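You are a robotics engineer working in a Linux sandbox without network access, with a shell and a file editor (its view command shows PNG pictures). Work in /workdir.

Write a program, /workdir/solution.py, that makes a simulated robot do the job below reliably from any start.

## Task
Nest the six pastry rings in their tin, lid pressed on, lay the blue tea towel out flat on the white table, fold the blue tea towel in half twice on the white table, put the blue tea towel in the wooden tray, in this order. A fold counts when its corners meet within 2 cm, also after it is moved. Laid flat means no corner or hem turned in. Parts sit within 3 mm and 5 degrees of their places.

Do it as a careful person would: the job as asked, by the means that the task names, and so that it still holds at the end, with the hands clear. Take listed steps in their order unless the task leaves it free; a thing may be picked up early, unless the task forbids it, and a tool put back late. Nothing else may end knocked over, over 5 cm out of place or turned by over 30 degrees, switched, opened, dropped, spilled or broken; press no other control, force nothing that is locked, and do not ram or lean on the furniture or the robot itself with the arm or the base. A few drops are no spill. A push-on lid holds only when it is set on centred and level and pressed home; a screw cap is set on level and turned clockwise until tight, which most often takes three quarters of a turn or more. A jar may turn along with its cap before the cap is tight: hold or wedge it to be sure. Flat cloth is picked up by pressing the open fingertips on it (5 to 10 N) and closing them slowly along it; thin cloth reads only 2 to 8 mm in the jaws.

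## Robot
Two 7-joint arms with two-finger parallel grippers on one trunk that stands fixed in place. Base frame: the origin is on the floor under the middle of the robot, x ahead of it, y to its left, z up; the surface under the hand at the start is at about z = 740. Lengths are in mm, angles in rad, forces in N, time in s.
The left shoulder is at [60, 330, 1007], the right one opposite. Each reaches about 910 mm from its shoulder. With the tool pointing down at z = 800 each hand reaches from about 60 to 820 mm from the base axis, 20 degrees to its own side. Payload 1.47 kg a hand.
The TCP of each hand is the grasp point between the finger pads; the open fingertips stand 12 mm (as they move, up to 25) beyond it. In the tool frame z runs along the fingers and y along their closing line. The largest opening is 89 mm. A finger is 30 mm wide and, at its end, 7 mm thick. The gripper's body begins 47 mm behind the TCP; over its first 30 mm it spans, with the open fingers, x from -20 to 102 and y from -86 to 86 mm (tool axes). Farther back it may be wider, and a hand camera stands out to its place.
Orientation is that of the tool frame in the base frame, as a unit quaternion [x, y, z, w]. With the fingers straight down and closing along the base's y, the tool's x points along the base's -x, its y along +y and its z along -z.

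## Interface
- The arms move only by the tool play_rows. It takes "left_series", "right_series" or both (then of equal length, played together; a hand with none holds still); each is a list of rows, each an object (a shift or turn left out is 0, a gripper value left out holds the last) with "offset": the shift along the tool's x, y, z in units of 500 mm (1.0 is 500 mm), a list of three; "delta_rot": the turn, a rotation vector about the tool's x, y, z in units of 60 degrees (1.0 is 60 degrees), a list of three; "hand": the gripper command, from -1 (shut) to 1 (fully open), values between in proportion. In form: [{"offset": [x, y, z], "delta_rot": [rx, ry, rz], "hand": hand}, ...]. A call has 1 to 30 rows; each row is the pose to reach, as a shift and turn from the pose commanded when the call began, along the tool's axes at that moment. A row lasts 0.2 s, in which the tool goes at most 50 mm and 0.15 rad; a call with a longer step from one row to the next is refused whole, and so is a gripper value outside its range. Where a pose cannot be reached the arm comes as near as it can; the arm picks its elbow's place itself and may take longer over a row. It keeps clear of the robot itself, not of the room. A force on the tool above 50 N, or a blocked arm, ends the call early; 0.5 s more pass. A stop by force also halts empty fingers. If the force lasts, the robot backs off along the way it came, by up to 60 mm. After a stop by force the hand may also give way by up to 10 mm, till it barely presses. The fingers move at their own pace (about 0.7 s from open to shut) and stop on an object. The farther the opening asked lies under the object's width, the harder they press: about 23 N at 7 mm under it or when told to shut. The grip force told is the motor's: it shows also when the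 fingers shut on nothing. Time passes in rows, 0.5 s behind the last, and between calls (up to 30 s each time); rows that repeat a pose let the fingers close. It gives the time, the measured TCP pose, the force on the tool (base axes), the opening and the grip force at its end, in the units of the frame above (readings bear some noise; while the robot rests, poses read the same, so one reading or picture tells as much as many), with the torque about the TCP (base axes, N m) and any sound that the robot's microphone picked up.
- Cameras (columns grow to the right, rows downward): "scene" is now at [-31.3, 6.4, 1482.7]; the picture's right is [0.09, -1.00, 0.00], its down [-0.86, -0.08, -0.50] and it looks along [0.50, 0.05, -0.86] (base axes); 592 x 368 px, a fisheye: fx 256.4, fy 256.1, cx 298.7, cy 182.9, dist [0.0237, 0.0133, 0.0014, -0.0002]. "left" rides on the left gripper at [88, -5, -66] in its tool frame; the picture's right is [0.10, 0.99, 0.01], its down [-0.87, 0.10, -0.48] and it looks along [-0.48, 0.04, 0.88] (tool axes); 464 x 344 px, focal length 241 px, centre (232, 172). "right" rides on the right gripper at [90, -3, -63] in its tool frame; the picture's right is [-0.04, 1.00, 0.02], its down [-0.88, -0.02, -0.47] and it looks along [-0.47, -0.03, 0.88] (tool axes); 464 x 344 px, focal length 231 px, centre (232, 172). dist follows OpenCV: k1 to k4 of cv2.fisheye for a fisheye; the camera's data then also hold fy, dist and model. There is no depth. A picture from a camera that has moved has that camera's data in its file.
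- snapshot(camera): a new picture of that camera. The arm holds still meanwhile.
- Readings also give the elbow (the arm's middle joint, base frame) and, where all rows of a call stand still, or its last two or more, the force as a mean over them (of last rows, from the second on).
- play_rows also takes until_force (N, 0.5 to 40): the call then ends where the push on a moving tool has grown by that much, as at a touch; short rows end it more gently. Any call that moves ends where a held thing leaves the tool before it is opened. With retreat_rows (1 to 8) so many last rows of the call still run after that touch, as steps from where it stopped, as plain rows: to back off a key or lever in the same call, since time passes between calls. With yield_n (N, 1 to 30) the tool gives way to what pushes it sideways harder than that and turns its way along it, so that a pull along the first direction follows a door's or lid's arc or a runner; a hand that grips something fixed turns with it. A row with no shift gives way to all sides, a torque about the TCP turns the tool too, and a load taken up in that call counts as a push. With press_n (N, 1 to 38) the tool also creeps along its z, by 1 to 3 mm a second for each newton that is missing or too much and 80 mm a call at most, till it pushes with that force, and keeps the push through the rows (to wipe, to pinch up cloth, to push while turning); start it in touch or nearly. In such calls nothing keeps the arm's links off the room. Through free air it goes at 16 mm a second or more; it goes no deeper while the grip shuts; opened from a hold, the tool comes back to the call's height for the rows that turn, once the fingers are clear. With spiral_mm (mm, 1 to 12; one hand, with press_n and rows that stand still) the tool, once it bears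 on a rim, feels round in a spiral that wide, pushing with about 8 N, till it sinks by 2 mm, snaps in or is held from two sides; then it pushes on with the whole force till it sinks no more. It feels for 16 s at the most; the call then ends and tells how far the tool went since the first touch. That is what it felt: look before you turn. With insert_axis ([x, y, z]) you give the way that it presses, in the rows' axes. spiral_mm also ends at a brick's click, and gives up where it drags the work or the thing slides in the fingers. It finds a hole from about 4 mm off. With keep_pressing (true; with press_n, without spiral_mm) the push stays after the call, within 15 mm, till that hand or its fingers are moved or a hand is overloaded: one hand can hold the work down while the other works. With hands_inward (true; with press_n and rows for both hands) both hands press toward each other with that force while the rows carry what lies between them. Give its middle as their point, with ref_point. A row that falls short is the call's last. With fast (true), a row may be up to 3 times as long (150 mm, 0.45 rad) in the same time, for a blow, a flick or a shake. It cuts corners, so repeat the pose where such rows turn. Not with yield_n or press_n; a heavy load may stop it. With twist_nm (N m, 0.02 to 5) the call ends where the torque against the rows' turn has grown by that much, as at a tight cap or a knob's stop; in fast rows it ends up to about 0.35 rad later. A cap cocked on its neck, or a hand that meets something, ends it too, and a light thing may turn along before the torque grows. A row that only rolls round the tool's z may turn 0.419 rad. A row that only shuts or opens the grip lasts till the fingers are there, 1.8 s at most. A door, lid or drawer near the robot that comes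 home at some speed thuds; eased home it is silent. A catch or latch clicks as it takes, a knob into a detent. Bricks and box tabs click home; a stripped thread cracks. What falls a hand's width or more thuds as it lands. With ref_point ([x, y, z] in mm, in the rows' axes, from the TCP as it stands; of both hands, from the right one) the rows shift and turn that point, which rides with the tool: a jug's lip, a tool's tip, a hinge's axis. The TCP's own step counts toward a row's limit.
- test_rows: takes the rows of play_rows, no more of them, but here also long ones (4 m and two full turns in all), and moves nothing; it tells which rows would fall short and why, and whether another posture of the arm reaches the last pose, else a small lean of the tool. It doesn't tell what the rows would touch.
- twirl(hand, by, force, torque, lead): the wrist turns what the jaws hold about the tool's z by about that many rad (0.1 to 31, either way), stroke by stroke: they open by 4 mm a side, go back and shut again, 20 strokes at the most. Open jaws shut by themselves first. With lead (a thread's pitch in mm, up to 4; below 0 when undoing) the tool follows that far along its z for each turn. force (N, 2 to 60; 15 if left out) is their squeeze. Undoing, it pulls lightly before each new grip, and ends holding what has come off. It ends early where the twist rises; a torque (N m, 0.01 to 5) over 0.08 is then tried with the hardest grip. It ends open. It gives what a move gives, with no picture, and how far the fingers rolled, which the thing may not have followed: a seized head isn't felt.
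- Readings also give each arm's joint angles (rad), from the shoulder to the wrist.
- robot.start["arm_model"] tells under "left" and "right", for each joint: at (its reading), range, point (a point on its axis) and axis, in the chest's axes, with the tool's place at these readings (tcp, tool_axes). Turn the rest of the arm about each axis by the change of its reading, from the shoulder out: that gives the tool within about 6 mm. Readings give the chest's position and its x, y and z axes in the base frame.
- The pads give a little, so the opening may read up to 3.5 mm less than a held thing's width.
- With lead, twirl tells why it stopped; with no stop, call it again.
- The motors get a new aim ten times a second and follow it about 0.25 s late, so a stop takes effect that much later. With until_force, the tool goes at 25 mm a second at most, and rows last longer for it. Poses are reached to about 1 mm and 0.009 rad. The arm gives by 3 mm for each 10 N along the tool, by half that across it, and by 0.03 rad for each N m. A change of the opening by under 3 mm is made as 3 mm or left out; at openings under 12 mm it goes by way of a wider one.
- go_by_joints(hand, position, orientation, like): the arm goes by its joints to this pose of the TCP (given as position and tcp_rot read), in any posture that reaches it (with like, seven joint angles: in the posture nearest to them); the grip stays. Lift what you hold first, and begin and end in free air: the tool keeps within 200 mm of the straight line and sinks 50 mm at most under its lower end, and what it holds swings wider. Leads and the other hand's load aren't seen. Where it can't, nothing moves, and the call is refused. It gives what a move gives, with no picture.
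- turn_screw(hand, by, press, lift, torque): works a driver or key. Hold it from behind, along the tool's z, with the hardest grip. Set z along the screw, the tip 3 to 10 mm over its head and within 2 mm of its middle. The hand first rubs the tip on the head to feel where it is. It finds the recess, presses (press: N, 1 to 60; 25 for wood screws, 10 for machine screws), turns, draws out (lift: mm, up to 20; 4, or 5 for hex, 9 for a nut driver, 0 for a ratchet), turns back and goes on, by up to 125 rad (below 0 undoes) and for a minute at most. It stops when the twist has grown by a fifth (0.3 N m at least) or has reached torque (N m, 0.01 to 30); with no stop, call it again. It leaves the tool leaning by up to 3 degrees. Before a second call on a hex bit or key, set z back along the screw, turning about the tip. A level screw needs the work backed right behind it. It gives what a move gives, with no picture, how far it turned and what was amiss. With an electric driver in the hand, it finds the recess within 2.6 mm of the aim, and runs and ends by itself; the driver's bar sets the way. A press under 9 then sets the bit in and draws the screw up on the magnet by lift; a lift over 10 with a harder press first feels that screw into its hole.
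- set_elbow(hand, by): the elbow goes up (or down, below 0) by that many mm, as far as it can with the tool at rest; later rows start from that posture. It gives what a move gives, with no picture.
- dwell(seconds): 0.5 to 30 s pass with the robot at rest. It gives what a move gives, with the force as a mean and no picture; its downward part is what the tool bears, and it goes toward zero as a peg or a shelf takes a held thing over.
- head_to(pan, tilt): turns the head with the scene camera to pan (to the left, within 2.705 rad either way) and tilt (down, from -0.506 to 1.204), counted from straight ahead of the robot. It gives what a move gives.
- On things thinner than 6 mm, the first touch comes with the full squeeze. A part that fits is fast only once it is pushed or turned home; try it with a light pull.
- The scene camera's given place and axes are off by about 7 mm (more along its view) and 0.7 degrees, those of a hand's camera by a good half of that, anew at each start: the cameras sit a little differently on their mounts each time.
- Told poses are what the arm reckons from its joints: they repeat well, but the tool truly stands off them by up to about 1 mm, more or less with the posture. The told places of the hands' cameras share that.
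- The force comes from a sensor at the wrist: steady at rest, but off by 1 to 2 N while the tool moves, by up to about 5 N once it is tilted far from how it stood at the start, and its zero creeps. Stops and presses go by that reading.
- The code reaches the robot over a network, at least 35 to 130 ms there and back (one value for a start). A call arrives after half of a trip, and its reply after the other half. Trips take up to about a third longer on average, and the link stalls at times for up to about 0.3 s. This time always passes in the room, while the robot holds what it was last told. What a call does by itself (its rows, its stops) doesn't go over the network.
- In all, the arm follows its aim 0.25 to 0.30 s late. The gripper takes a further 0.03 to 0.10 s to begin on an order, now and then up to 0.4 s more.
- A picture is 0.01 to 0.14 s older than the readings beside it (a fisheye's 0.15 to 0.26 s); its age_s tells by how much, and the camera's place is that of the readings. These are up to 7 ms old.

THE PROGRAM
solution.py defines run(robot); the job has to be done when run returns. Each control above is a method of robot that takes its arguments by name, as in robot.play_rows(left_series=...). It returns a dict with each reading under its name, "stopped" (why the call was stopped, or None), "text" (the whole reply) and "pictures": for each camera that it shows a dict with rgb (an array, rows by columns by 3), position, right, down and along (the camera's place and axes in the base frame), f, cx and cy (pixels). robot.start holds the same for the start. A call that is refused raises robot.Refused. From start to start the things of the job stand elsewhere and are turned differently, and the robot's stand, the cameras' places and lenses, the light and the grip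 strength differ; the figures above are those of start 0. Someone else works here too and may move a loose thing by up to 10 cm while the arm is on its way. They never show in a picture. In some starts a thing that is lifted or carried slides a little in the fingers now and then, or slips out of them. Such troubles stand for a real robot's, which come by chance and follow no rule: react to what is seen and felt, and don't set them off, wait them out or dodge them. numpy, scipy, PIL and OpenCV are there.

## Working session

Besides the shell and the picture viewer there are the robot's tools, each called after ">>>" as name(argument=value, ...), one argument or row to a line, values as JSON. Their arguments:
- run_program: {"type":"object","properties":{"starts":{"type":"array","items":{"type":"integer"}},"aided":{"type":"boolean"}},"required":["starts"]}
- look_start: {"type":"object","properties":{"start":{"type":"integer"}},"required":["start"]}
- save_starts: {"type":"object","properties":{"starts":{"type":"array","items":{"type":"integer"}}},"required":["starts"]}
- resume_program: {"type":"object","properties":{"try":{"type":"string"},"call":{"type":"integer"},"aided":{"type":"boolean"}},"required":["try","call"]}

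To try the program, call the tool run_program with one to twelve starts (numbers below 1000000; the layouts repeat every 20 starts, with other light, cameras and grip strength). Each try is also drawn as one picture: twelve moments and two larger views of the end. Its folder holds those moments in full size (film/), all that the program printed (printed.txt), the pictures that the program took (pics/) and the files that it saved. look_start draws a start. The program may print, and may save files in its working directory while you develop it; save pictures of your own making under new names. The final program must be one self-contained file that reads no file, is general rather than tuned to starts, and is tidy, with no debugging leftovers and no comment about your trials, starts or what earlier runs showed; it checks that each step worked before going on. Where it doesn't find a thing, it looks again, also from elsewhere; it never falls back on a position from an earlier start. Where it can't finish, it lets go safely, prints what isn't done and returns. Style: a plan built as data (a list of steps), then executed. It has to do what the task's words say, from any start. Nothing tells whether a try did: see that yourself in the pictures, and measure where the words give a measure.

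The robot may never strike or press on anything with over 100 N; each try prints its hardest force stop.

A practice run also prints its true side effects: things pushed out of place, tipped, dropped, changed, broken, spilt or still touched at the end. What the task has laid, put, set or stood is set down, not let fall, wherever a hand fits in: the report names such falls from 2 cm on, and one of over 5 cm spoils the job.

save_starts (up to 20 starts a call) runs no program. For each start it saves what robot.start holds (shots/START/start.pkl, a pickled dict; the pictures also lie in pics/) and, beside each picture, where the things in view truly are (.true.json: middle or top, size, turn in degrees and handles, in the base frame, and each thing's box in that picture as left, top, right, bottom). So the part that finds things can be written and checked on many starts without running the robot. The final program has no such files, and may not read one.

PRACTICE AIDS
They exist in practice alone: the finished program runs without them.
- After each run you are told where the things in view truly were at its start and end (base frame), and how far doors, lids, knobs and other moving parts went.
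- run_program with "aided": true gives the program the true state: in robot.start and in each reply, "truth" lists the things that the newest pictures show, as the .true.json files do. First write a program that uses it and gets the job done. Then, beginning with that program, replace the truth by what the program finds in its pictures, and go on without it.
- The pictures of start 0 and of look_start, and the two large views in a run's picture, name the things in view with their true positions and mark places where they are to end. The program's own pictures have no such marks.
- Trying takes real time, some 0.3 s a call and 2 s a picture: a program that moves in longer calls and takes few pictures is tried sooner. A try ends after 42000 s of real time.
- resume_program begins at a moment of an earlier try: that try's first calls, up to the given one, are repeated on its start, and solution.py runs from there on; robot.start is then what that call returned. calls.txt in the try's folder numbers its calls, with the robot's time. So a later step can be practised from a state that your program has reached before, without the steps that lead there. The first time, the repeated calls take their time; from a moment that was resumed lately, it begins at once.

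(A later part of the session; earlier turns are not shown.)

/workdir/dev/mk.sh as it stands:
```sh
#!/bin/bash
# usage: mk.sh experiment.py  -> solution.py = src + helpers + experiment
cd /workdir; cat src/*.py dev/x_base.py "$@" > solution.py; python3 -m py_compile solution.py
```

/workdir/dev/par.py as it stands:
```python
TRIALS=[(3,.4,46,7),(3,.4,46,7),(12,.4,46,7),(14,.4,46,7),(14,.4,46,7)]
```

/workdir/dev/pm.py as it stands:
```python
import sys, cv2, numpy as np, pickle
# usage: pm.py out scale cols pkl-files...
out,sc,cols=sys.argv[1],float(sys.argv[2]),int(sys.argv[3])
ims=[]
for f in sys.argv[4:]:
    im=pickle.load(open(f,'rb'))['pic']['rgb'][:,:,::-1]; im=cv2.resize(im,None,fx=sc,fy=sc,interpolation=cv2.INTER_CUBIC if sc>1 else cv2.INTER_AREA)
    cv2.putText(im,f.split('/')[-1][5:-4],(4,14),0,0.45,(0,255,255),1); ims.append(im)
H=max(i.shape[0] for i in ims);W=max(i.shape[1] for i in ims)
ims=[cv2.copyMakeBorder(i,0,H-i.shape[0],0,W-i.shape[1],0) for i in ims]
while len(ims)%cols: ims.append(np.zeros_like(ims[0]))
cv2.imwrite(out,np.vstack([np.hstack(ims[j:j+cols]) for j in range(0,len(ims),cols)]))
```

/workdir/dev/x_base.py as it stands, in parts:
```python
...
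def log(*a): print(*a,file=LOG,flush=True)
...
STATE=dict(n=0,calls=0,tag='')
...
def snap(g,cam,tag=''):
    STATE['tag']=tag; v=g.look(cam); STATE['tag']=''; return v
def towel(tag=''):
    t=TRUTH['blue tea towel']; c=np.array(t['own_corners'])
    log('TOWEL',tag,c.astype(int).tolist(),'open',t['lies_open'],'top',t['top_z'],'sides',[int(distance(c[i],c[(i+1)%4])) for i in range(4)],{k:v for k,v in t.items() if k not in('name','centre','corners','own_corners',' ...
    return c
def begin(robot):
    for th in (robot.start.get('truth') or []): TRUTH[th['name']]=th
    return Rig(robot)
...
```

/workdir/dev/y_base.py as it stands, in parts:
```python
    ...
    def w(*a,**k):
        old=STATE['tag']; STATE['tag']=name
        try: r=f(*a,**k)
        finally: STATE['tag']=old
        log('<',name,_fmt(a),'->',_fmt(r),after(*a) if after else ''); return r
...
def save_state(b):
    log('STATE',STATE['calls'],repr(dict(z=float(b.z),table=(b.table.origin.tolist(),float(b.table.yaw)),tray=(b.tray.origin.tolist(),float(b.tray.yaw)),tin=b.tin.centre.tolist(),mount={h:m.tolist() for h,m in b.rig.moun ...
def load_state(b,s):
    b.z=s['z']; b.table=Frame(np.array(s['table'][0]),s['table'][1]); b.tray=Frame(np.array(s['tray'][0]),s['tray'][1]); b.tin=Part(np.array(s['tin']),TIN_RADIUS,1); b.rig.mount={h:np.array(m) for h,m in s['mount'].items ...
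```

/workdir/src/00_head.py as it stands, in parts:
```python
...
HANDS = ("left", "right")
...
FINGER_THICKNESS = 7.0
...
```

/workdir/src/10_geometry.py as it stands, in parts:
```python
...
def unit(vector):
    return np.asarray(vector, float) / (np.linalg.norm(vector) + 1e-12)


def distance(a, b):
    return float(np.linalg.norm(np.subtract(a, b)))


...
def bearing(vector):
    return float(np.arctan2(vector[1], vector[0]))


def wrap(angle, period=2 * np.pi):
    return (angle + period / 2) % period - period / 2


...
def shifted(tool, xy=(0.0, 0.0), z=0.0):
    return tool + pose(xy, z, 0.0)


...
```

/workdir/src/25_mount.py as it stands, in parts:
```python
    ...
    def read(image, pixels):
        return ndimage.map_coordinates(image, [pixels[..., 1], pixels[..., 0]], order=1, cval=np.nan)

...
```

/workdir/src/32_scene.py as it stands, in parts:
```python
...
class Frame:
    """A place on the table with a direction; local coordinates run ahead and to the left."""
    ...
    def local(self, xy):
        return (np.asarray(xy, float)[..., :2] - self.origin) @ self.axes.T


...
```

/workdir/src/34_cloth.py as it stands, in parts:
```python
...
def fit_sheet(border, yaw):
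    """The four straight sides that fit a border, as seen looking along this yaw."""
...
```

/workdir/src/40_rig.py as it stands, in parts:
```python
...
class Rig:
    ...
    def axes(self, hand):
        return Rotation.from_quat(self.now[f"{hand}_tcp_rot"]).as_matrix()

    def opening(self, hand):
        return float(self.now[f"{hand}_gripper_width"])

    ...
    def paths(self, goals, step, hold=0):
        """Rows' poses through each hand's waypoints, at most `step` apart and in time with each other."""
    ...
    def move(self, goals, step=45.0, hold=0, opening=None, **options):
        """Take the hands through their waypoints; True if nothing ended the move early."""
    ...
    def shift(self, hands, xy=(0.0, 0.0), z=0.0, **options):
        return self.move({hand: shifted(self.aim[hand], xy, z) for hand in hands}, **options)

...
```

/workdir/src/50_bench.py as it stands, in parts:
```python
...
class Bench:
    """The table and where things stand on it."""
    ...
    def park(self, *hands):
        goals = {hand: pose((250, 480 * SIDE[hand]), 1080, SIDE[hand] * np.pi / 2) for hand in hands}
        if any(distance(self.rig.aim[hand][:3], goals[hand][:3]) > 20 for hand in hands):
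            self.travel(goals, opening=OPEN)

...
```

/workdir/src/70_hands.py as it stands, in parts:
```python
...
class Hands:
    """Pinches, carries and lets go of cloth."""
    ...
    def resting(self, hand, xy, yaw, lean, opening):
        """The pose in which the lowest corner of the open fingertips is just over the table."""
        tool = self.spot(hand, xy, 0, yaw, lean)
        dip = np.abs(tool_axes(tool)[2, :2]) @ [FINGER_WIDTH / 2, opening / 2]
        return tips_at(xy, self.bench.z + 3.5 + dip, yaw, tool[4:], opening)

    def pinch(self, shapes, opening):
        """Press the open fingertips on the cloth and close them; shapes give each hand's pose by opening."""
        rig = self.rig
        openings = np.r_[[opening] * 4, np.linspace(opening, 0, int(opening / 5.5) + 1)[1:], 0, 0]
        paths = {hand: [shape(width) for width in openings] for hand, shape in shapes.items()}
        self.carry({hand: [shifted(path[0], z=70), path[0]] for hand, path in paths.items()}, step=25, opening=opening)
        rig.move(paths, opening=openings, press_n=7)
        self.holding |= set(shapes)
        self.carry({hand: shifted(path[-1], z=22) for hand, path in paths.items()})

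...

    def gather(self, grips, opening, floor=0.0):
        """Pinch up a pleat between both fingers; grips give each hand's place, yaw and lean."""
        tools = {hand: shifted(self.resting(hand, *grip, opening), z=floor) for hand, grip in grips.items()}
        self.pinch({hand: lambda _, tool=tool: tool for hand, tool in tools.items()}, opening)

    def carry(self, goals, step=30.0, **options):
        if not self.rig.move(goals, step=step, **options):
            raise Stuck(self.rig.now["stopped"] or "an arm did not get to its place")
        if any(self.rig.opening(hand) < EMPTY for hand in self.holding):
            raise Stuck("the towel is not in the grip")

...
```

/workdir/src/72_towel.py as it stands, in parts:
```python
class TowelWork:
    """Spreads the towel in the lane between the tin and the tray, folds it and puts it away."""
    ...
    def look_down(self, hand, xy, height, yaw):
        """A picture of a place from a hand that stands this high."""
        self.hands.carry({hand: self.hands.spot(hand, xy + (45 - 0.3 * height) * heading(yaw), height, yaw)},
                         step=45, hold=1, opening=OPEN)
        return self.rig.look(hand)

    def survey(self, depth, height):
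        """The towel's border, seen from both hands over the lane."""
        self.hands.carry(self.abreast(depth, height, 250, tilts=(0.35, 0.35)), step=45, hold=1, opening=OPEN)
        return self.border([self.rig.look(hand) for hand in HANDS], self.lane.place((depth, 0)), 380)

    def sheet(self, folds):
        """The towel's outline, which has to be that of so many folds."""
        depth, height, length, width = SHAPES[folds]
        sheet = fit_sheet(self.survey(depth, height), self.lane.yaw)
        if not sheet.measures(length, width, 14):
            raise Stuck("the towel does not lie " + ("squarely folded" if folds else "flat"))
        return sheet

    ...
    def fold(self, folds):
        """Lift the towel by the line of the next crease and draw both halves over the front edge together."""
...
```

```bash
cd /workdir && tail -12 runs/034_start10/log.txt | cut -c1-260; echo; tail -8 runs/035_start10/log.txt | cut -c1-260; grep -n -A22 "STEP fold the towel in half again" runs/036_start18/log.txt | cut -c1-250 | head -24
```

```text
  #30 snap 7 left
  #31 snap 8 right
< fit_sheet (array(572, 2), -0.12) -> Sheet([[335, -370], [563, -398], [612, -71], [375, -36]] sides[230, 331, 239, 336] flaw8.7) TOWEL [[379, -41, 743], [341, -365, 745], [338, -369, 740], [385, -40, 741]] open 0.51
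< sheet (., 1) -> Sheet([[335, -370], [563, -398], [612, -71], [375, -36]] sides[230, 331, 239, 336] flaw8.7) TOWEL [[379, -41, 743], [341, -365, 745], [338, -369, 740], [385, -40, 741]] open 0.51
  #32 play 25  t=448 real 4.4    ('l', [328.2, -200.3, 912.9], [-0.1, 0.3, -0.2], 88.9) ('r', [615.9, -241.8, 913.7], [-0.1, 0.3, -0.6], 88.6)
  #33 play 7  t=450 real 2.3    ('l', [368.5, -207.9, 769.9], [0.2, 0.2, -0.4], 45.7) ('r', [574.8, -234.5, 765.1], [0.1, 0.3, -0.4], 45.7)
  #34 play 14 {'press_n': 7} t=455 real 29.3    ('l', [372.2, -209.6, 770.1], [0.3, -0.4, 7.1], 2.9) ('r', [576.0, -233.9, 765.3], [-0.7, -0.2, 7.6], 4.0)
  #35 play 1  t=456 real 4.9    ('l', [368.0, -206.1, 783.9], [1.5, 0.3, -0.7], 2.5) ('r', [574.3, -234.8, 781.9], [-1.5, 0.3, -0.6], 4.0)
< gather (., {left:([377.9, -209.2], 3.01, [0.4, -0.1]), right:([575.0, -236.0], -3.28, [-0.0, 0.0])}, 46) -> None (2.50, 4.00)
STUCK the grip did not take both layers
  #36 snap 9 scene
TOWEL stuck [[373, -62, 743], [338, -336, 745], [337, -348, 740], [381, -59, 742]] open 0.45 top 774.0 sides [276, 13, 292, 8] {}

  #4 snap 3 left
  #5 snap 4 right
TOWEL 40 [[374, -82, 743], [344, -315, 744], [343, -327, 740], [381, -79, 742]] open 0.38 top 814.0 sides [234, 12, 250, 7] {}
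  #6 play 6  t=459 real 9.4    ('l', [371.9, -205.6, 954.9], [0.3, 0.3, -0.6], 2.5) ('r', [573.7, -234.0, 953.1], [0.0, 0.1, -0.8], 4.0)
  #7 snap 5 left
  #8 snap 6 scene
TOWEL up [[360, -183, 783], [366, -195, 789], [367, -184, 779], [377, -186, 774]] open 0.07 top 945.0 sides [14, 14, 11, 19] {}
2.5 4.0
343:STEP fold the towel in half again call 230 min 14
344-  #231 play 2  t=416 real 0.8    ('l', [443.6, 151.4, 928.4], [0.0, 0.1, 0.1], 88.8) ('r', [467.1, -114.3, 929.3], [-0.2, 0.2, -1.0], 88.8)
345-  #232 snap 65 left
346-  #233 snap 66 right
347-< fit_sheet (array(575, 2), 0.09) -> Sheet([[367, -159], [599, -133], [572, 192], [337, 180]] sides[233, 326, 234, 341] flaw10.1) TOWEL [[341, 177, 744], [369, -151, 738], [375, -162, 739], [343, 170, 741]] open 0.51
348-< sheet (., 1) -> Sheet([[367, -159], [599, -133], [572, 192], [337, 180]] sides[233, 326, 234, 341] flaw10.1) TOWEL [[341, 177, 744], [369, -151, 738], [375, -162, 739], [343, 170, 741]] open 0.51
349-  #234 play 26  t=422 real 4.4    ('l', [325.2, 7.9, 910.0], [0.5, 0.3, -0.2], 88.8) ('r', [614.5, 31.9, 911.3], [0.2, -0.1, -0.1], 88.8)
350-  #235 play 7  t=424 real 2.6    ('l', [367.3, 8.3, 766.3], [0.4, 0.1, -0.2], 46.5) ('r', [574.2, 26.0, 763.0], [-0.2, 0.1, -0.1], 46.5)
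351-  #236 play 14 {'press_n': 7} t=429 real 24.5    ('l', [369.4, 7.4, 766.4], [0.6, 0.9, 6.7], 2.3) ('r', [575.4, 27.4, 762.8], [-0.4, -0.3, 7.3], 4.0)
352-  #237 play 1  t=430 real 7.1    ('l', [366.4, 9.5, 785.2], [0.3, -0.1, -0.2], 2.3) ('r', [571.9, 24.1, 779.0], [0.1, 0.3, -0.1], 4.0)
353-< gather (., {left:([375.9, 9.3], 3.22, [0.4, 0.0]), right:([573.4, 25.7], -3.06, [-0.0, -0.0])}, 46) -> None (2.30, 4.00)
354-  #238 play 5  t=432 real 11.4    ('l', [368.2, 10.0, 928.7], [0.0, 0.1, -0.6], 2.3) ('r', [568.8, 23.3, 921.8], [0.2, 0.0, -1.1], 4.0)
355-  #239 play 21  t=437 real 30.4    ('l', [310.4, 113.7, 945.6], [0.3, 0.1, 0.0], 2.3) ('r', [327.5, -90.7, 947.1], [-0.2, 0.1, -0.7], 3.6)
356-  #240 play 21  t=442 real 27.4    ('l', [504.6, 130.6, 772.4], [0.6, -0.1, 0.7], 2.0) ('r', [523.4, -73.7, 774.8], [-0.4, 0.1, -1.1], 3.6)
357-  #241 play 1  t=443 real 4.2    ('l', [504.3, 130.5, 772.5], [0.6, 0.1, 0.3], 26.4) ('r', [523.4, -73.7, 775.0], [-0.4, 0.1, -0.7], 25.7)
358-  #242 play 6  t=445 real 3.7    ('l', [493.2, 129.4, 887.8], [0.4, 0.0, 0.2], 26.1) ('r', [510.8, -74.2, 889.4], [-0.1, 0.0, -0.4], 25.7)
359-< fold (., 1) -> None TOWEL [[360, 138, 737], [346, 119, 737], [390, -65, 737], [401, 45, 744]] open 0.27
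360-  #243 play 26  t=451 real 3.6    ('l', [413.3, 149.1, 907.9], [0.2, -0.1, 0.2], 88.8) ('r', [436.4, -116.7, 907.4], [-0.2, 0.0, -0.9], 88.4)
361-  #244 snap 67 left
362-  #245 snap 68 right
363-< fit_sheet (array(412, 2), 0.09) -> Sheet([[365, -111], [531, -83], [508, 140], [274, 117]] sides[167, 224, 235, 246] flaw73.7) TOWEL [[360, 138, 737], [346, 119, 737], [390, -65, 737], [401, 45, 744]] open 0.27
364-STUCK the towel does not lie squarely folded
365-  #246 play 12  t=454 real 2.0    ('l', [249.0, 480.1, 1079.4], [0.9, 0.0, -0.4], 88.8) ('r', [249.3, -479.7, 1079.1], [-0.1, 0.1, -0.4], 88.4)
```

```bash
cd /workdir && cat > dev/mkx.sh <<'E'
#!/bin/bash
# mkx.sh rundir experiment.py : solution that loads the state of that run and calls exp(b,w)
cd /workdir
S=$(grep -h '^STATE' $1/log.txt | tail -1 | cut -d' ' -f3-)
cat > dev/yr.py <<F
def run(robot):
    begin(robot); b=Bench(robot); w=TowelWork(b); load_state(b,$S); save_state(b)
    try: exp(b,w)
    except Stuck as e: log('STUCK',e); print('STUCK',e); snap(b.rig,'scene','stuck'); towel('stuck')
F
shift
bash dev/mk.sh dev/y_base.py "$@" dev/yr.py
E
cat > dev/z1.py <<'E'
def exp(b,w):
    rig,hands,lane=b.rig,w.hands,w.lane
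    corners=np.roll(w.sheet(1).corners,-1,axis=0)
    b.park('right')
    left,right=corners[2:].mean(0),corners[:2].mean(0)
    swing=wrap(bearing(left-right)-np.pi/2-lane.yaw); axes=Frame(left,lane.yaw+swing).axes
    yaw=lane.yaw+swing+np.pi/2
    for along,inset,tilt,press in ((0,3,0,7),(70,8,0.15,7),(-70,14,0.4,7),(0,16,0,18),(70,16,0,3),(-70,3,0.08,18)):
        tool=hands.resting('left',left+(along,-inset)@axes,yaw,-tilt*axes[1],46)
        ops=np.r_[[46]*4,np.linspace(46,0,9)[1:],0,0]
        rig.move({'left':[shifted(tool,z=70),tool]},step=25,opening=46)
        snap(rig,'left','a'); c0=towel('before')
        rig.move({'left':[tool]*len(ops)},opening=ops,press_n=press)
        o=rig.opening('left'); snap(rig,'left','b'); c1=towel('pinched')
        print((along,inset,tilt,press),o,np.round((c1-c0)[:,:2]@axes[0]).tolist())
        ops=np.r_[np.linspace(0,46,6)[1:],46]
        rig.move({'left':[rig.aim['left']]*len(ops)},opening=ops,press_n=press)
        rig.shift(['left'],z=50)
E
bash dev/mkx.sh runs/036_start18 dev/z1.py
```

```text
(no output)
```

>>> resume_program(
  try="036_start18",
  call=230,
  aided=true,
)

```text
start 18: the program ran to its end; ended at 509 s after 40 calls; force stops 0; side effects: none; picture: runs/037_start18/film.png
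truly, at the start (base frame, mm): smallest pastry ring middle [310.0, -44.0, 751.0], turned -99.0 degrees; very small pastry ring middle [329.0, 131.0, 751.0], turned 17.0 degrees; small pastry ring middle [437.0, 146.0, 751.0], turned 47.0 degrees; medium pastry ring middle [330.0, -190.0, 751.0], turned 147.0 degrees; large pastry ring middle [439.0, 352.0, 751.0], turned 87.0 degrees; largest pastry ring middle [398.0, -156.0, 751.0], turned -87.0 degrees; tin lid middle [359.0, 225.0, 750.0], turned -43.0 degrees; blue tea towel middle [511.0, 3.0, 760.0], its own corners [[584.0, 110.0, 737.0], [604.0, 17.0, 737.0], [400.0, -78.0, 737.0], [583.0, 41.0, 769.0]], 18% lying open; white table top [577.0, 393.0, 736.0], turned -85.0 degrees; linen tray top [497.0, -326.0, 742.0], turned -84.0 degrees; green t-shirt middle [452.0, 563.0, 764.0], its own corners (two of the hem, then the upper outer ends) [[509.0, 510.0, 738.0], [417.0, 539.0, 737.0], [510.0, 628.0, 737.0], [497.0, 584.0, 772.0]], the middle of its top edge [486.0, 591.0, 765.0], 22% lying open; ring tin middle [480.0, 278.0, 755.0], turned -102.0 degrees; wooden tray middle [497.0, -326.0, 751.0], turned -84.0 degrees
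truly, at the end (base frame, mm): tin lid middle [483.0, 278.0, 780.0], turned -42.0 degrees; blue tea towel middle [453.0, 11.0, 740.0], its own corners [[311.0, 132.0, 746.0], [354.0, -133.0, 737.0], [364.0, -156.0, 740.0], [320.0, 138.0, 741.0]], 48% lying open; white table top [577.0, 393.0, 736.0], turned -85.0 degrees; linen tray top [497.0, -326.0, 742.0], turned -84.0 degrees; wooden tray middle [497.0, -326.0, 751.0], turned -84.0 degrees; ring tin middle [483.0, 278.0, 755.0], turned -102.0 degrees
(0, 3, 0, 7) 2.3 [-24.0, 16.0, 5.0, -12.0]
(70, 8, 0.15, 7) 2.3 [-23.0, 0.0, -0.0, -11.0]
(-70, 14, 0.4, 7) 2.3 [-15.0, 23.0, 17.0, -14.0]
(0, 16, 0, 18) 13.2 [-20.0, 4.0, 6.0, -20.0]
(70, 16, 0, 3) 3.6 [-35.0, -4.0, -4.0, -21.0]
(-70, 3, 0.08, 18) 7.9 [4.0, 19.0, 16.0, 3.0]
```

```bash
cd /workdir; python3 dev/pm.py view/a.png 0.75 4 runs/037_start18/snap_*_left_[ab].pkl; grep -E "press_n" runs/037_start18/log.txt | cut -c1-200
```

```text
  #7 play 14 {'press_n': 7} t=429 real 32.5    ('l', [358.2, 8.8, 762.5], [-0.3, 0.2, 6.0], 2.3)
  #9 play 6 {'press_n': 7} t=432 real 22.0    ('l', [357.5, 8.8, 760.9], [0.2, 0.2, 5.8], 46.9)
  #13 play 14 {'press_n': 7} t=439 real 26.8    ('l', [353.3, 80.2, 763.6], [-0.8, 0.9, 5.5], 2.3)
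  #15 play 6 {'press_n': 7} t=446 real 33.1    ('l', [353.0, 79.5, 761.7], [-1.2, 0.1, 5.9], 45.9)
  #19 play 14 {'press_n': 7} t=455 real 19.5    ('l', [364.7, -59.2, 766.0], [-1.1, 0.8, 8.5], 2.3)
  #21 play 6 {'press_n': 7} t=458 real 11.3    ('l', [364.6, -58.1, 764.2], [-0.3, 1.1, 7.1], 46.5)
  #25 play 14 {'press_n': 18} t=466 real 24.3    ('l', [372.9, 9.8, 763.1], [1.2, 1.5, 16.6], 13.2)
  #27 play 6 {'press_n': 18} t=482 real 67.9    ('l', [371.8, 10.5, 758.7], [0.8, 0.2, 9.1], 48.5)
  #31 play 14 {'press_n': 3} t=490 real 18.8    ('l', [363.9, 80.3, 763.1], [-0.1, 0.2, 3.2], 3.6)
  #33 play 6 {'press_n': 3} t=493 real 10.1    ('l', [363.9, 80.5, 761.5], [0.0, 0.4, 2.3], 45.5)
  #37 play 14 {'press_n': 18} t=506 real 26.1    ('l', [363.6, -62.0, 763.3], [-0.9, 3.5, 18.0], 7.9)
  #39 play 6 {'press_n': 18} t=508 real 5.7    ('l', [363.2, -63.4, 758.0], [0.3, -0.4, 14.0], 49.2)
```

View /workdir/view/a.png

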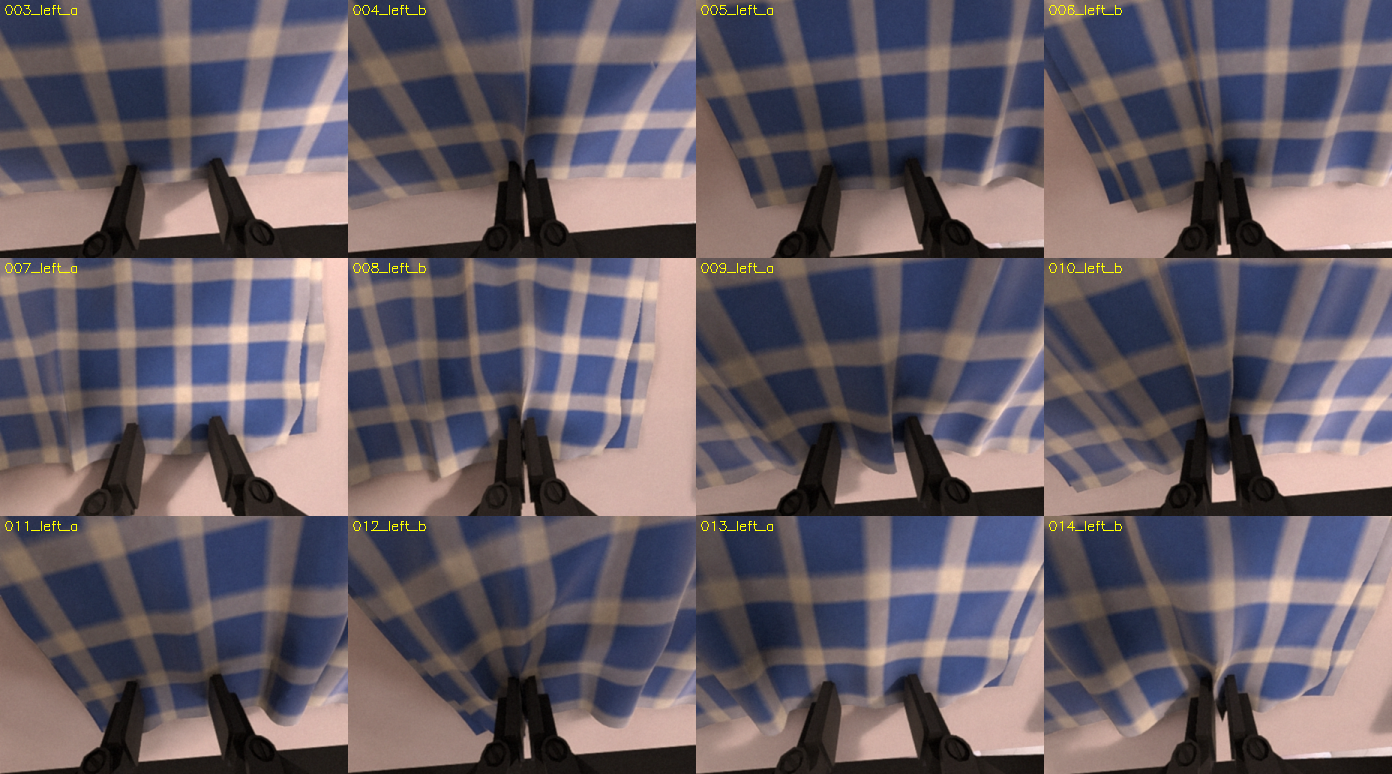

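```bash
cd /workdir && python3 - <<'E'
import re
p='src/70_hands.py'; s=open(p).read()
s=s.replace('def pinch(self, shapes, opening):','def pinch(self, shapes, opening, press=7.0):')
s=s.replace('press_n=7)','press_n=press)')
s=s.replace("self.carry({hand: shifted(path[-1], z=22) for hand, path in paths.items()})","self.carry({hand: [path[-1], path[-1], shifted(path[-1], z=22)] for hand, path in paths.items()})")
s=s.replace('def gather(self, grips, opening, floor=0.0):','def gather(self, grips, opening, press=7.0, floor=0.0):')
s=s.replace("for hand, tool in tools.items()}, opening)","for hand, tool in tools.items()}, opening, press)")
open(p,'w').write(s)
E
cat > dev/z2.py <<'E'
_g=Hands.gather
def gather(self,grips,opening,press=7.0,floor=0.0):
    _g(self,grips,OPENING,PRESS,floor); snap(self.rig,'scene','lifted'); snap(self.rig,'left','lifted'); towel('lifted'); print([self.rig.opening(h) for h in HANDS])
Hands.gather=gather
def gaps(c): return [int(distance(c[i],c[j])) for i in range(4) for j in range(i)]
def exp(b,w):
    w.fold(1); snap(b.rig,'scene','folded'); c=towel('folded call %d'%STATE['calls']); print(gaps(c),w.lane.local(c).astype(int).tolist())
    print(w.sheet(2))
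E
echo "OPENING=46; PRESS=13" > dev/par.py; bash dev/mkx.sh runs/036_start18 dev/par.py dev/z2.py
```

```text
(no output)
```

>>> resume_program(
  try="036_start18",
  call=230,
  aided=true,
)

```text
start 18: the program ran to its end; ended at 459 s after 19 calls; force stops 0; side effects: none; picture: runs/038_start18/film.png
truly, at the start (base frame, mm): smallest pastry ring middle [310.0, -44.0, 751.0], turned -99.0 degrees; very small pastry ring middle [329.0, 131.0, 751.0], turned 17.0 degrees; small pastry ring middle [437.0, 146.0, 751.0], turned 47.0 degrees; medium pastry ring middle [330.0, -190.0, 751.0], turned 147.0 degrees; large pastry ring middle [439.0, 352.0, 751.0], turned 87.0 degrees; largest pastry ring middle [398.0, -156.0, 751.0], turned -87.0 degrees; tin lid middle [359.0, 225.0, 750.0], turned -43.0 degrees; blue tea towel middle [511.0, 3.0, 760.0], its own corners [[584.0, 110.0, 737.0], [604.0, 17.0, 737.0], [400.0, -78.0, 737.0], [583.0, 41.0, 769.0]], 18% lying open; white table top [577.0, 393.0, 736.0], turned -85.0 degrees; linen tray top [497.0, -326.0, 742.0], turned -84.0 degrees; green t-shirt middle [452.0, 563.0, 764.0], its own corners (two of the hem, then the upper outer ends) [[509.0, 510.0, 738.0], [417.0, 539.0, 737.0], [510.0, 628.0, 737.0], [497.0, 584.0, 772.0]], the middle of its top edge [486.0, 591.0, 765.0], 22% lying open; ring tin middle [480.0, 278.0, 755.0], turned -102.0 degrees; wooden tray middle [497.0, -326.0, 751.0], turned -84.0 degrees
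truly, at the end (base frame, mm): tin lid middle [483.0, 278.0, 780.0], turned -42.0 degrees; blue tea towel middle [414.0, -20.0, 745.0], its own corners [[349.0, 128.0, 737.0], [351.0, 130.0, 738.0], [376.0, -125.0, 737.0], [431.0, -19.0, 737.0]], 31% lying open; white table top [577.0, 393.0, 736.0], turned -85.0 degrees; linen tray top [497.0, -326.0, 742.0], turned -84.0 degrees; ring tin middle [483.0, 278.0, 755.0], turned -102.0 degrees; wooden tray middle [497.0, -326.0, 751.0], turned -84.0 degrees; green t-shirt middle [452.0, 563.0, 764.0], its own corners (two of the hem, then the upper outer ends) [[509.0, 510.0, 738.0], [417.0, 539.0, 737.0], [510.0, 628.0, 737.0], [497.0, 584.0, 772.0]], the middle of its top edge [486.0, 591.0, 765.0], 22% lying open
[2.3, 2.3]
[3, 254, 256, 168, 169, 119] [[93, 118], [96, 120], [98, -136], [162, -35]]
STUCK the towel does not lie squarely folded
```

```bash
cd /workdir && python3 dev/pm.py view/a.png 1.2 2 runs/038_start18/snap_*lifted.pkl; sed -n 6,16p runs/038_start18/log.txt | cut -c1-220
```

```text
< sheet (., 1) -> Sheet([[367, -159], [600, -132], [571, 192], [338, 180]] sides[234, 326, 233, 341] flaw10.0) TOWEL [[341, 177, 744], [369, -151, 738], [375, -162, 739], [343, 170, 741]] open 0.51
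  #4 play 26  t=422 real 4.2    ('l', [325.6, 6.8, 910.5], [0.3, 0.2, -0.3], 88.8) ('r', [613.4, 32.4, 908.6], [0.1, 0.1, -0.3], 88.8)
  #5 play 7  t=424 real 3.3    ('l', [368.5, 7.6, 766.7], [0.2, -0.1, -0.1], 46.5) ('r', [571.9, 26.3, 762.0], [0.2, 0.2, 0.1], 46.5)
  #6 play 14 {'press_n': 13} t=434 real 52.9    ('l', [372.6, 6.2, 766.1], [0.4, 3.0, 16.0], 2.3) ('r', [575.2, 27.7, 762.8], [-0.6, -0.6, 10.9], 5.9)
  #7 play 3  t=436 real 9.8    ('l', [365.5, 9.8, 782.0], [-0.1, 0.6, -0.4], 2.3) ('r', [570.6, 24.7, 773.9], [-0.1, 0.0, -0.2], 2.3)
< gather (., {left:([376.1, 9.2], 3.22, [0.4, 0.0]), right:([573.3, 25.7], -3.06, [-0.0, -0.0])}, 46, 13, 0.00) -> None (2.30, 2.30)
  #8 snap 3 scene
  #9 snap 4 left
TOWEL lifted [[341, 155, 744], [374, -136, 737], [382, -153, 740], [342, 149, 741]] open 0.45 top 774.0 sides [292, 19, 304, 6] {}
  #10 play 5  t=438 real 8.4    ('l', [366.7, 11.0, 924.7], [0.0, -0.1, -0.4], 2.3) ('r', [568.6, 23.6, 916.2], [-0.1, 0.1, -0.9], 2.3)
  #11 play 21  t=443 real 26.1    ('l', [309.4, 113.8, 945.7], [0.2, 0.3, -0.3], 2.3) ('r', [329.0, -91.6, 947.9], [-0.4, 0.2, -0.5], 2.3)
```

View /workdir/view/a.png

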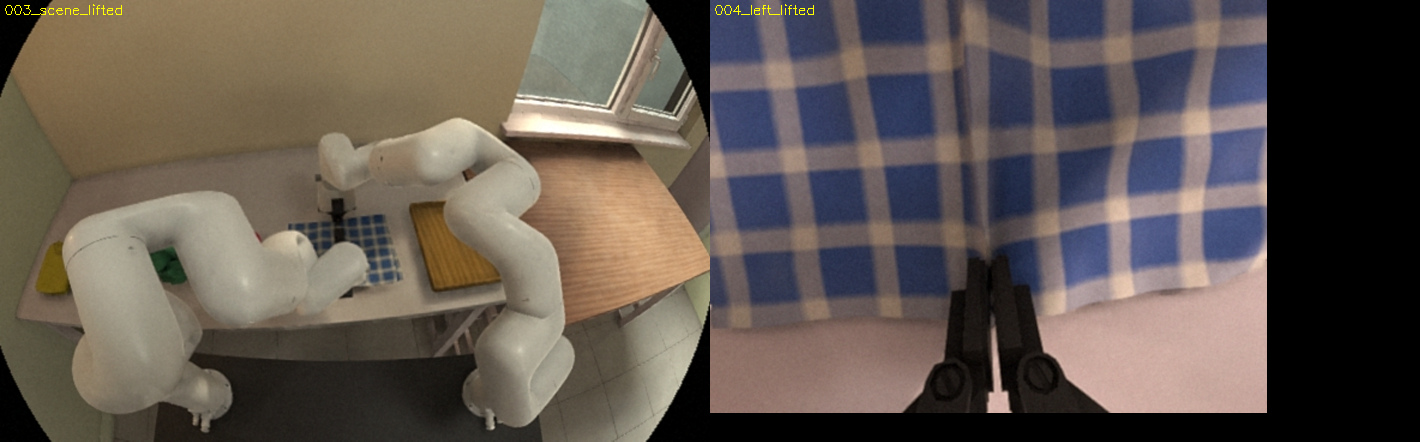

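```bash
cd /workdir && echo "OPENING=80; PRESS=8" > dev/par.py; bash dev/mkx.sh runs/036_start18 dev/par.py dev/z2.py
```

```text
(no output)
```

>>> resume_program(
  try="036_start18",
  call=230,
  aided=true,
)

```text
start 18: the program ran to its end; ended at 459 s after 19 calls; force stops 0; side effects: none; picture: runs/039_start18/film.png
truly, at the start (base frame, mm): smallest pastry ring middle [310.0, -44.0, 751.0], turned -99.0 degrees; very small pastry ring middle [329.0, 131.0, 751.0], turned 17.0 degrees; small pastry ring middle [437.0, 146.0, 751.0], turned 47.0 degrees; medium pastry ring middle [330.0, -190.0, 751.0], turned 147.0 degrees; large pastry ring middle [439.0, 352.0, 751.0], turned 87.0 degrees; largest pastry ring middle [398.0, -156.0, 751.0], turned -87.0 degrees; tin lid middle [359.0, 225.0, 750.0], turned -43.0 degrees; blue tea towel middle [511.0, 3.0, 760.0], its own corners [[584.0, 110.0, 737.0], [604.0, 17.0, 737.0], [400.0, -78.0, 737.0], [583.0, 41.0, 769.0]], 18% lying open; white table top [577.0, 393.0, 736.0], turned -85.0 degrees; linen tray top [497.0, -326.0, 742.0], turned -84.0 degrees; green t-shirt middle [452.0, 563.0, 764.0], its own corners (two of the hem, then the upper outer ends) [[509.0, 510.0, 738.0], [417.0, 539.0, 737.0], [510.0, 628.0, 737.0], [497.0, 584.0, 772.0]], the middle of its top edge [486.0, 591.0, 765.0], 22% lying open; ring tin middle [480.0, 278.0, 755.0], turned -102.0 degrees; wooden tray middle [497.0, -326.0, 751.0], turned -84.0 degrees
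truly, at the end (base frame, mm): tin lid middle [483.0, 278.0, 780.0], turned -42.0 degrees; blue tea towel middle [449.0, 26.0, 741.0], its own corners [[370.0, 137.0, 737.0], [371.0, 133.0, 739.0], [349.0, 121.0, 740.0], [364.0, 130.0, 737.0]], 27% lying open; white table top [577.0, 393.0, 736.0], turned -85.0 degrees; linen tray top [497.0, -326.0, 742.0], turned -84.0 degrees; ring tin middle [483.0, 278.0, 755.0], turned -102.0 degrees; wooden tray middle [497.0, -326.0, 751.0], turned -84.0 degrees; green t-shirt middle [452.0, 563.0, 764.0], its own corners (two of the hem, then the upper outer ends) [[509.0, 510.0, 738.0], [417.0, 539.0, 737.0], [510.0, 628.0, 737.0], [497.0, 584.0, 772.0]], the middle of its top edge [486.0, 591.0, 765.0], 22% lying open
[3.6, 4.0]
[4, 26, 25, 9, 7, 17] [[115, 125], [116, 121], [93, 111], [108, 119]]
STUCK the towel does not lie squarely folded
```

```bash
cd /workdir && D=$(ls -d runs/*|tail -1); python3 dev/pm.py view/a.png 1 3 $D/snap_*left_lifted.pkl $(ls $D/snap_*sheet.pkl | tail -2); grep -E "press_n|^TOWEL|fit_sheet" $D/log.txt | cut -c1-220
```

```text
< fit_sheet (array(576, 2), 0.09) -> Sheet([[367, -159], [600, -132], [571, 192], [338, 180]] sides[234, 326, 233, 341] flaw10.0) TOWEL [[341, 177, 744], [369, -151, 738], [375, -162, 739], [343, 170, 741]] open 0.51
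  #6 play 20 {'press_n': 8} t=436 real 66.6    ('l', [371.3, 6.5, 766.7], [0.2, 1.3, 8.9], 4.0) ('r', [574.4, 26.8, 762.8], [-0.6, -0.6, 7.6], 5.9)
TOWEL lifted [[344, 141, 746], [368, -119, 737], [375, -136, 740], [346, 138, 743]] open 0.41 top 782.0 sides [261, 18, 275, 4] {}
TOWEL folded call 15 [[370, 137, 737], [371, 133, 739], [349, 121, 740], [364, 130, 737]] open 0.27 top 762.0 sides [4, 25, 17, 9] {}
< fit_sheet (array(411, 2), 0.09) -> Sheet([[381, -100], [546, -86], [526, 150], [348, 132]] sides[165, 238, 179, 235] flaw11.5) TOWEL [[370, 137, 737], [371, 133, 739], [349, 121, 740], [364, 130, 737]] open 0.27
TOWEL stuck [[370, 137, 737], [371, 133, 739], [349, 121, 740], [364, 130, 737]] open 0.27 top 762.0 sides [4, 25, 17, 9] {}
```

View /workdir/view/a.png

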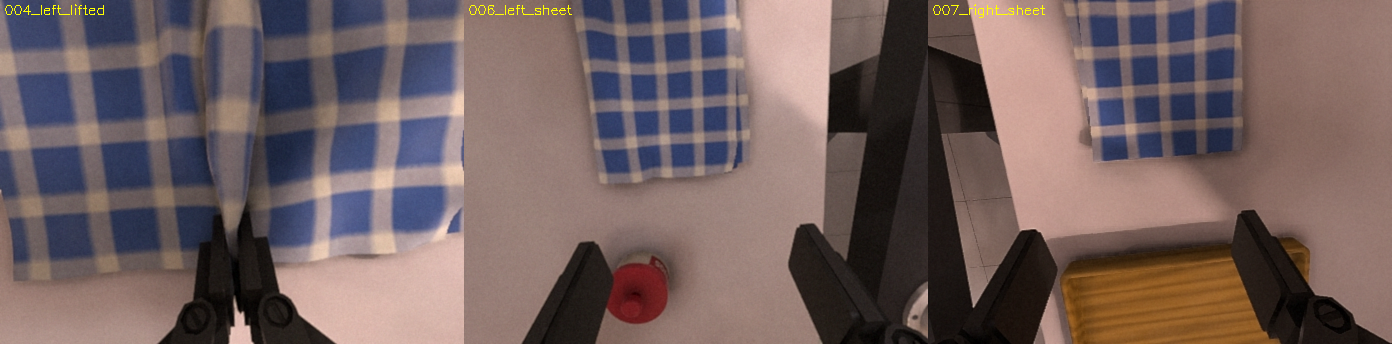

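```bash
cd /workdir && echo "OPENING=80; PRESS=16" > dev/par.py; bash dev/mkx.sh runs/036_start18 dev/par.py dev/z2.py
```

```text
(no output)
```

>>> resume_program(
  try="036_start18",
  call=230,
  aided=true,
)

```text
start 18: the program ran to its end; ended at 494 s after 8 calls; force stops 0; side effects: blue towel is still touched; picture: runs/040_start18/film.png
truly, at the start (base frame, mm): smallest pastry ring middle [310.0, -44.0, 751.0], turned -99.0 degrees; very small pastry ring middle [329.0, 131.0, 751.0], turned 17.0 degrees; small pastry ring middle [437.0, 146.0, 751.0], turned 47.0 degrees; medium pastry ring middle [330.0, -190.0, 751.0], turned 147.0 degrees; large pastry ring middle [439.0, 352.0, 751.0], turned 87.0 degrees; largest pastry ring middle [398.0, -156.0, 751.0], turned -87.0 degrees; tin lid middle [359.0, 225.0, 750.0], turned -43.0 degrees; blue tea towel middle [511.0, 3.0, 760.0], its own corners [[584.0, 110.0, 737.0], [604.0, 17.0, 737.0], [400.0, -78.0, 737.0], [583.0, 41.0, 769.0]], 18% lying open; white table top [577.0, 393.0, 736.0], turned -85.0 degrees; linen tray top [497.0, -326.0, 742.0], turned -84.0 degrees; green t-shirt middle [452.0, 563.0, 764.0], its own corners (two of the hem, then the upper outer ends) [[509.0, 510.0, 738.0], [417.0, 539.0, 737.0], [510.0, 628.0, 737.0], [497.0, 584.0, 772.0]], the middle of its top edge [486.0, 591.0, 765.0], 22% lying open; ring tin middle [480.0, 278.0, 755.0], turned -102.0 degrees; wooden tray middle [497.0, -326.0, 751.0], turned -84.0 degrees
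truly, at the end (base frame, mm): tin lid middle [483.0, 278.0, 780.0], turned -42.0 degrees; blue tea towel middle [469.0, 18.0, 741.0], its own corners [[347.0, 143.0, 746.0], [365.0, -113.0, 738.0], [370.0, -127.0, 740.0], [350.0, 140.0, 743.0]], 42% lying open; white table top [577.0, 393.0, 736.0], turned -85.0 degrees; linen tray top [497.0, -326.0, 742.0], turned -84.0 degrees; ring tin middle [483.0, 278.0, 755.0], turned -102.0 degrees; wooden tray middle [497.0, -326.0, 751.0], turned -84.0 degrees
STUCK stopped in row 4 (left hand): the held thing left the tool; the commanded pose is now the measured one
```

```bash
cd /workdir && D=$(ls -d runs/*|tail -1); grep -E "press_n|^TOWEL|fit_sheet" $D/log.txt | cut -c1-220
```

```text
< fit_sheet (array(576, 2), 0.09) -> Sheet([[367, -159], [600, -132], [571, 192], [338, 180]] sides[234, 326, 233, 341] flaw10.0) TOWEL [[341, 177, 744], [369, -151, 738], [375, -162, 739], [343, 170, 741]] open 0.51
  #6 play 20 {'press_n': 16} t=492 real 439.5    ('l', [387.7, 7.1, 727.4], [-1.7, 2.8, 16.6], 76.9) ('r', [575.1, 28.8, 723.4], [-3.8, -2.5, 16.7], 76.6)
TOWEL stuck [[347, 143, 747], [365, -113, 738], [370, -127, 740], [349, 140, 744]] open 0.41 top 772.0 sides [256, 15, 267, 4] {}
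```

```bash
cd /workdir && cat > dev/z3.py <<'E'
def gaps(c): return [int(distance(c[i],c[j])) for i in range(4) for j in range(i)]
def exp(b,w):
    rig,hands,lane=b.rig,w.hands,w.lane
    def rep(tag,cam='left'):
        snap(rig,cam,tag); c=towel(tag+' call %d'%STATE['calls']); print(tag,max(gaps(c)),np.c_[lane.local(c),c[:,2]-b.z].round().astype(int).tolist())
    sh=fit_sheet(w.survey(160,150),lane.yaw); c=sh.corners
    b.park('right')
    ahead=unit(c[1]-c[0]); left=np.array([-ahead[1],ahead[0]])
    yaw=bearing(ahead)+np.pi/2
    w.look_down('left',c[3],60,yaw); rep('before')
    for L in (160,153,146):
        nominal=c[1]+left*229-ahead*L
        p=nominal-left*12-ahead*FINGER_THICKNESS
        P=lambda back,h: shifted(hands.resting('left',p-back*ahead,yaw,(0,0),0),z=h)
        rig.move({'left':[P(30,40),P(30,-3.5)]},step=20,opening=0)
        rig.move({'left':[P(0,-3.5),P(8,0),P(8,50)]},step=8)
        w.look_down('left',c[3],60,yaw); rep('pushed%d'%L)
E
bash dev/mkx.sh runs/036_start18 dev/z3.py; cat runs/039_start18/calls.txt | tail -8 | cut -c1-100
```

```text
242 449.0 s play_rows
243 450.3 s play_rows
244 452.3 s play_rows
245 452.4 s snapshot
246 458.3 s play_rows
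247 458.4 s snapshot
248 458.6 s snapshot
249 458.8 s snapshot
```

>>> resume_program(
  try="039_start18",
  call=245,
  aided=true,
)

```text
start 18: the program ran to its end; ended at 484 s after 22 calls; force stops 0; side effects: none; picture: runs/041_start18/film.png
truly, at the start (base frame, mm): smallest pastry ring middle [310.0, -44.0, 751.0], turned -99.0 degrees; very small pastry ring middle [329.0, 131.0, 751.0], turned 17.0 degrees; small pastry ring middle [437.0, 146.0, 751.0], turned 47.0 degrees; medium pastry ring middle [330.0, -190.0, 751.0], turned 147.0 degrees; large pastry ring middle [439.0, 352.0, 751.0], turned 87.0 degrees; largest pastry ring middle [398.0, -156.0, 751.0], turned -87.0 degrees; tin lid middle [359.0, 225.0, 750.0], turned -43.0 degrees; blue tea towel middle [511.0, 3.0, 760.0], its own corners [[584.0, 110.0, 737.0], [604.0, 17.0, 737.0], [400.0, -78.0, 737.0], [583.0, 41.0, 769.0]], 18% lying open; white table top [577.0, 393.0, 736.0], turned -85.0 degrees; linen tray top [497.0, -326.0, 742.0], turned -84.0 degrees; green t-shirt middle [452.0, 563.0, 764.0], its own corners (two of the hem, then the upper outer ends) [[509.0, 510.0, 738.0], [417.0, 539.0, 737.0], [510.0, 628.0, 737.0], [497.0, 584.0, 772.0]], the middle of its top edge [486.0, 591.0, 765.0], 22% lying open; ring tin middle [480.0, 278.0, 755.0], turned -102.0 degrees; wooden tray middle [497.0, -326.0, 751.0], turned -84.0 degrees
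truly, at the end (base frame, mm): tin lid middle [483.0, 278.0, 780.0], turned -42.0 degrees; blue tea towel middle [452.0, 26.0, 741.0], its own corners [[377.0, 138.0, 737.0], [376.0, 134.0, 740.0], [356.0, 122.0, 741.0], [369.0, 132.0, 737.0]], 27% lying open; linen tray top [497.0, -326.0, 742.0], turned -84.0 degrees; ring tin middle [483.0, 278.0, 755.0], turned -102.0 degrees; green t-shirt middle [452.0, 563.0, 764.0], its own corners (two of the hem, then the upper outer ends) [[509.0, 510.0, 738.0], [417.0, 539.0, 737.0], [510.0, 628.0, 737.0], [497.0, 584.0, 772.0]], the middle of its top edge [486.0, 591.0, 765.0], 22% lying open; wooden tray middle [497.0, -326.0, 751.0], turned -84.0 degrees
before 26 [[116, 125, 1], [116, 121, 3], [93, 111, 4], [109, 119, 1]]
pushed160 26 [[118, 125, 1], [116, 120, 4], [96, 110, 4], [110, 119, 1]]
pushed153 27 [[119, 125, 1], [117, 120, 3], [96, 110, 6], [111, 120, 1]]
pushed146 26 [[123, 126, 1], [121, 122, 4], [100, 112, 5], [114, 121, 1]]
```

```bash
cd /workdir && D=$(ls -d runs/*|tail -1); python3 dev/pm.py view/a.png 1 2 $D/snap_*left_[bp]*.pkl
```

```text
(no output)
```

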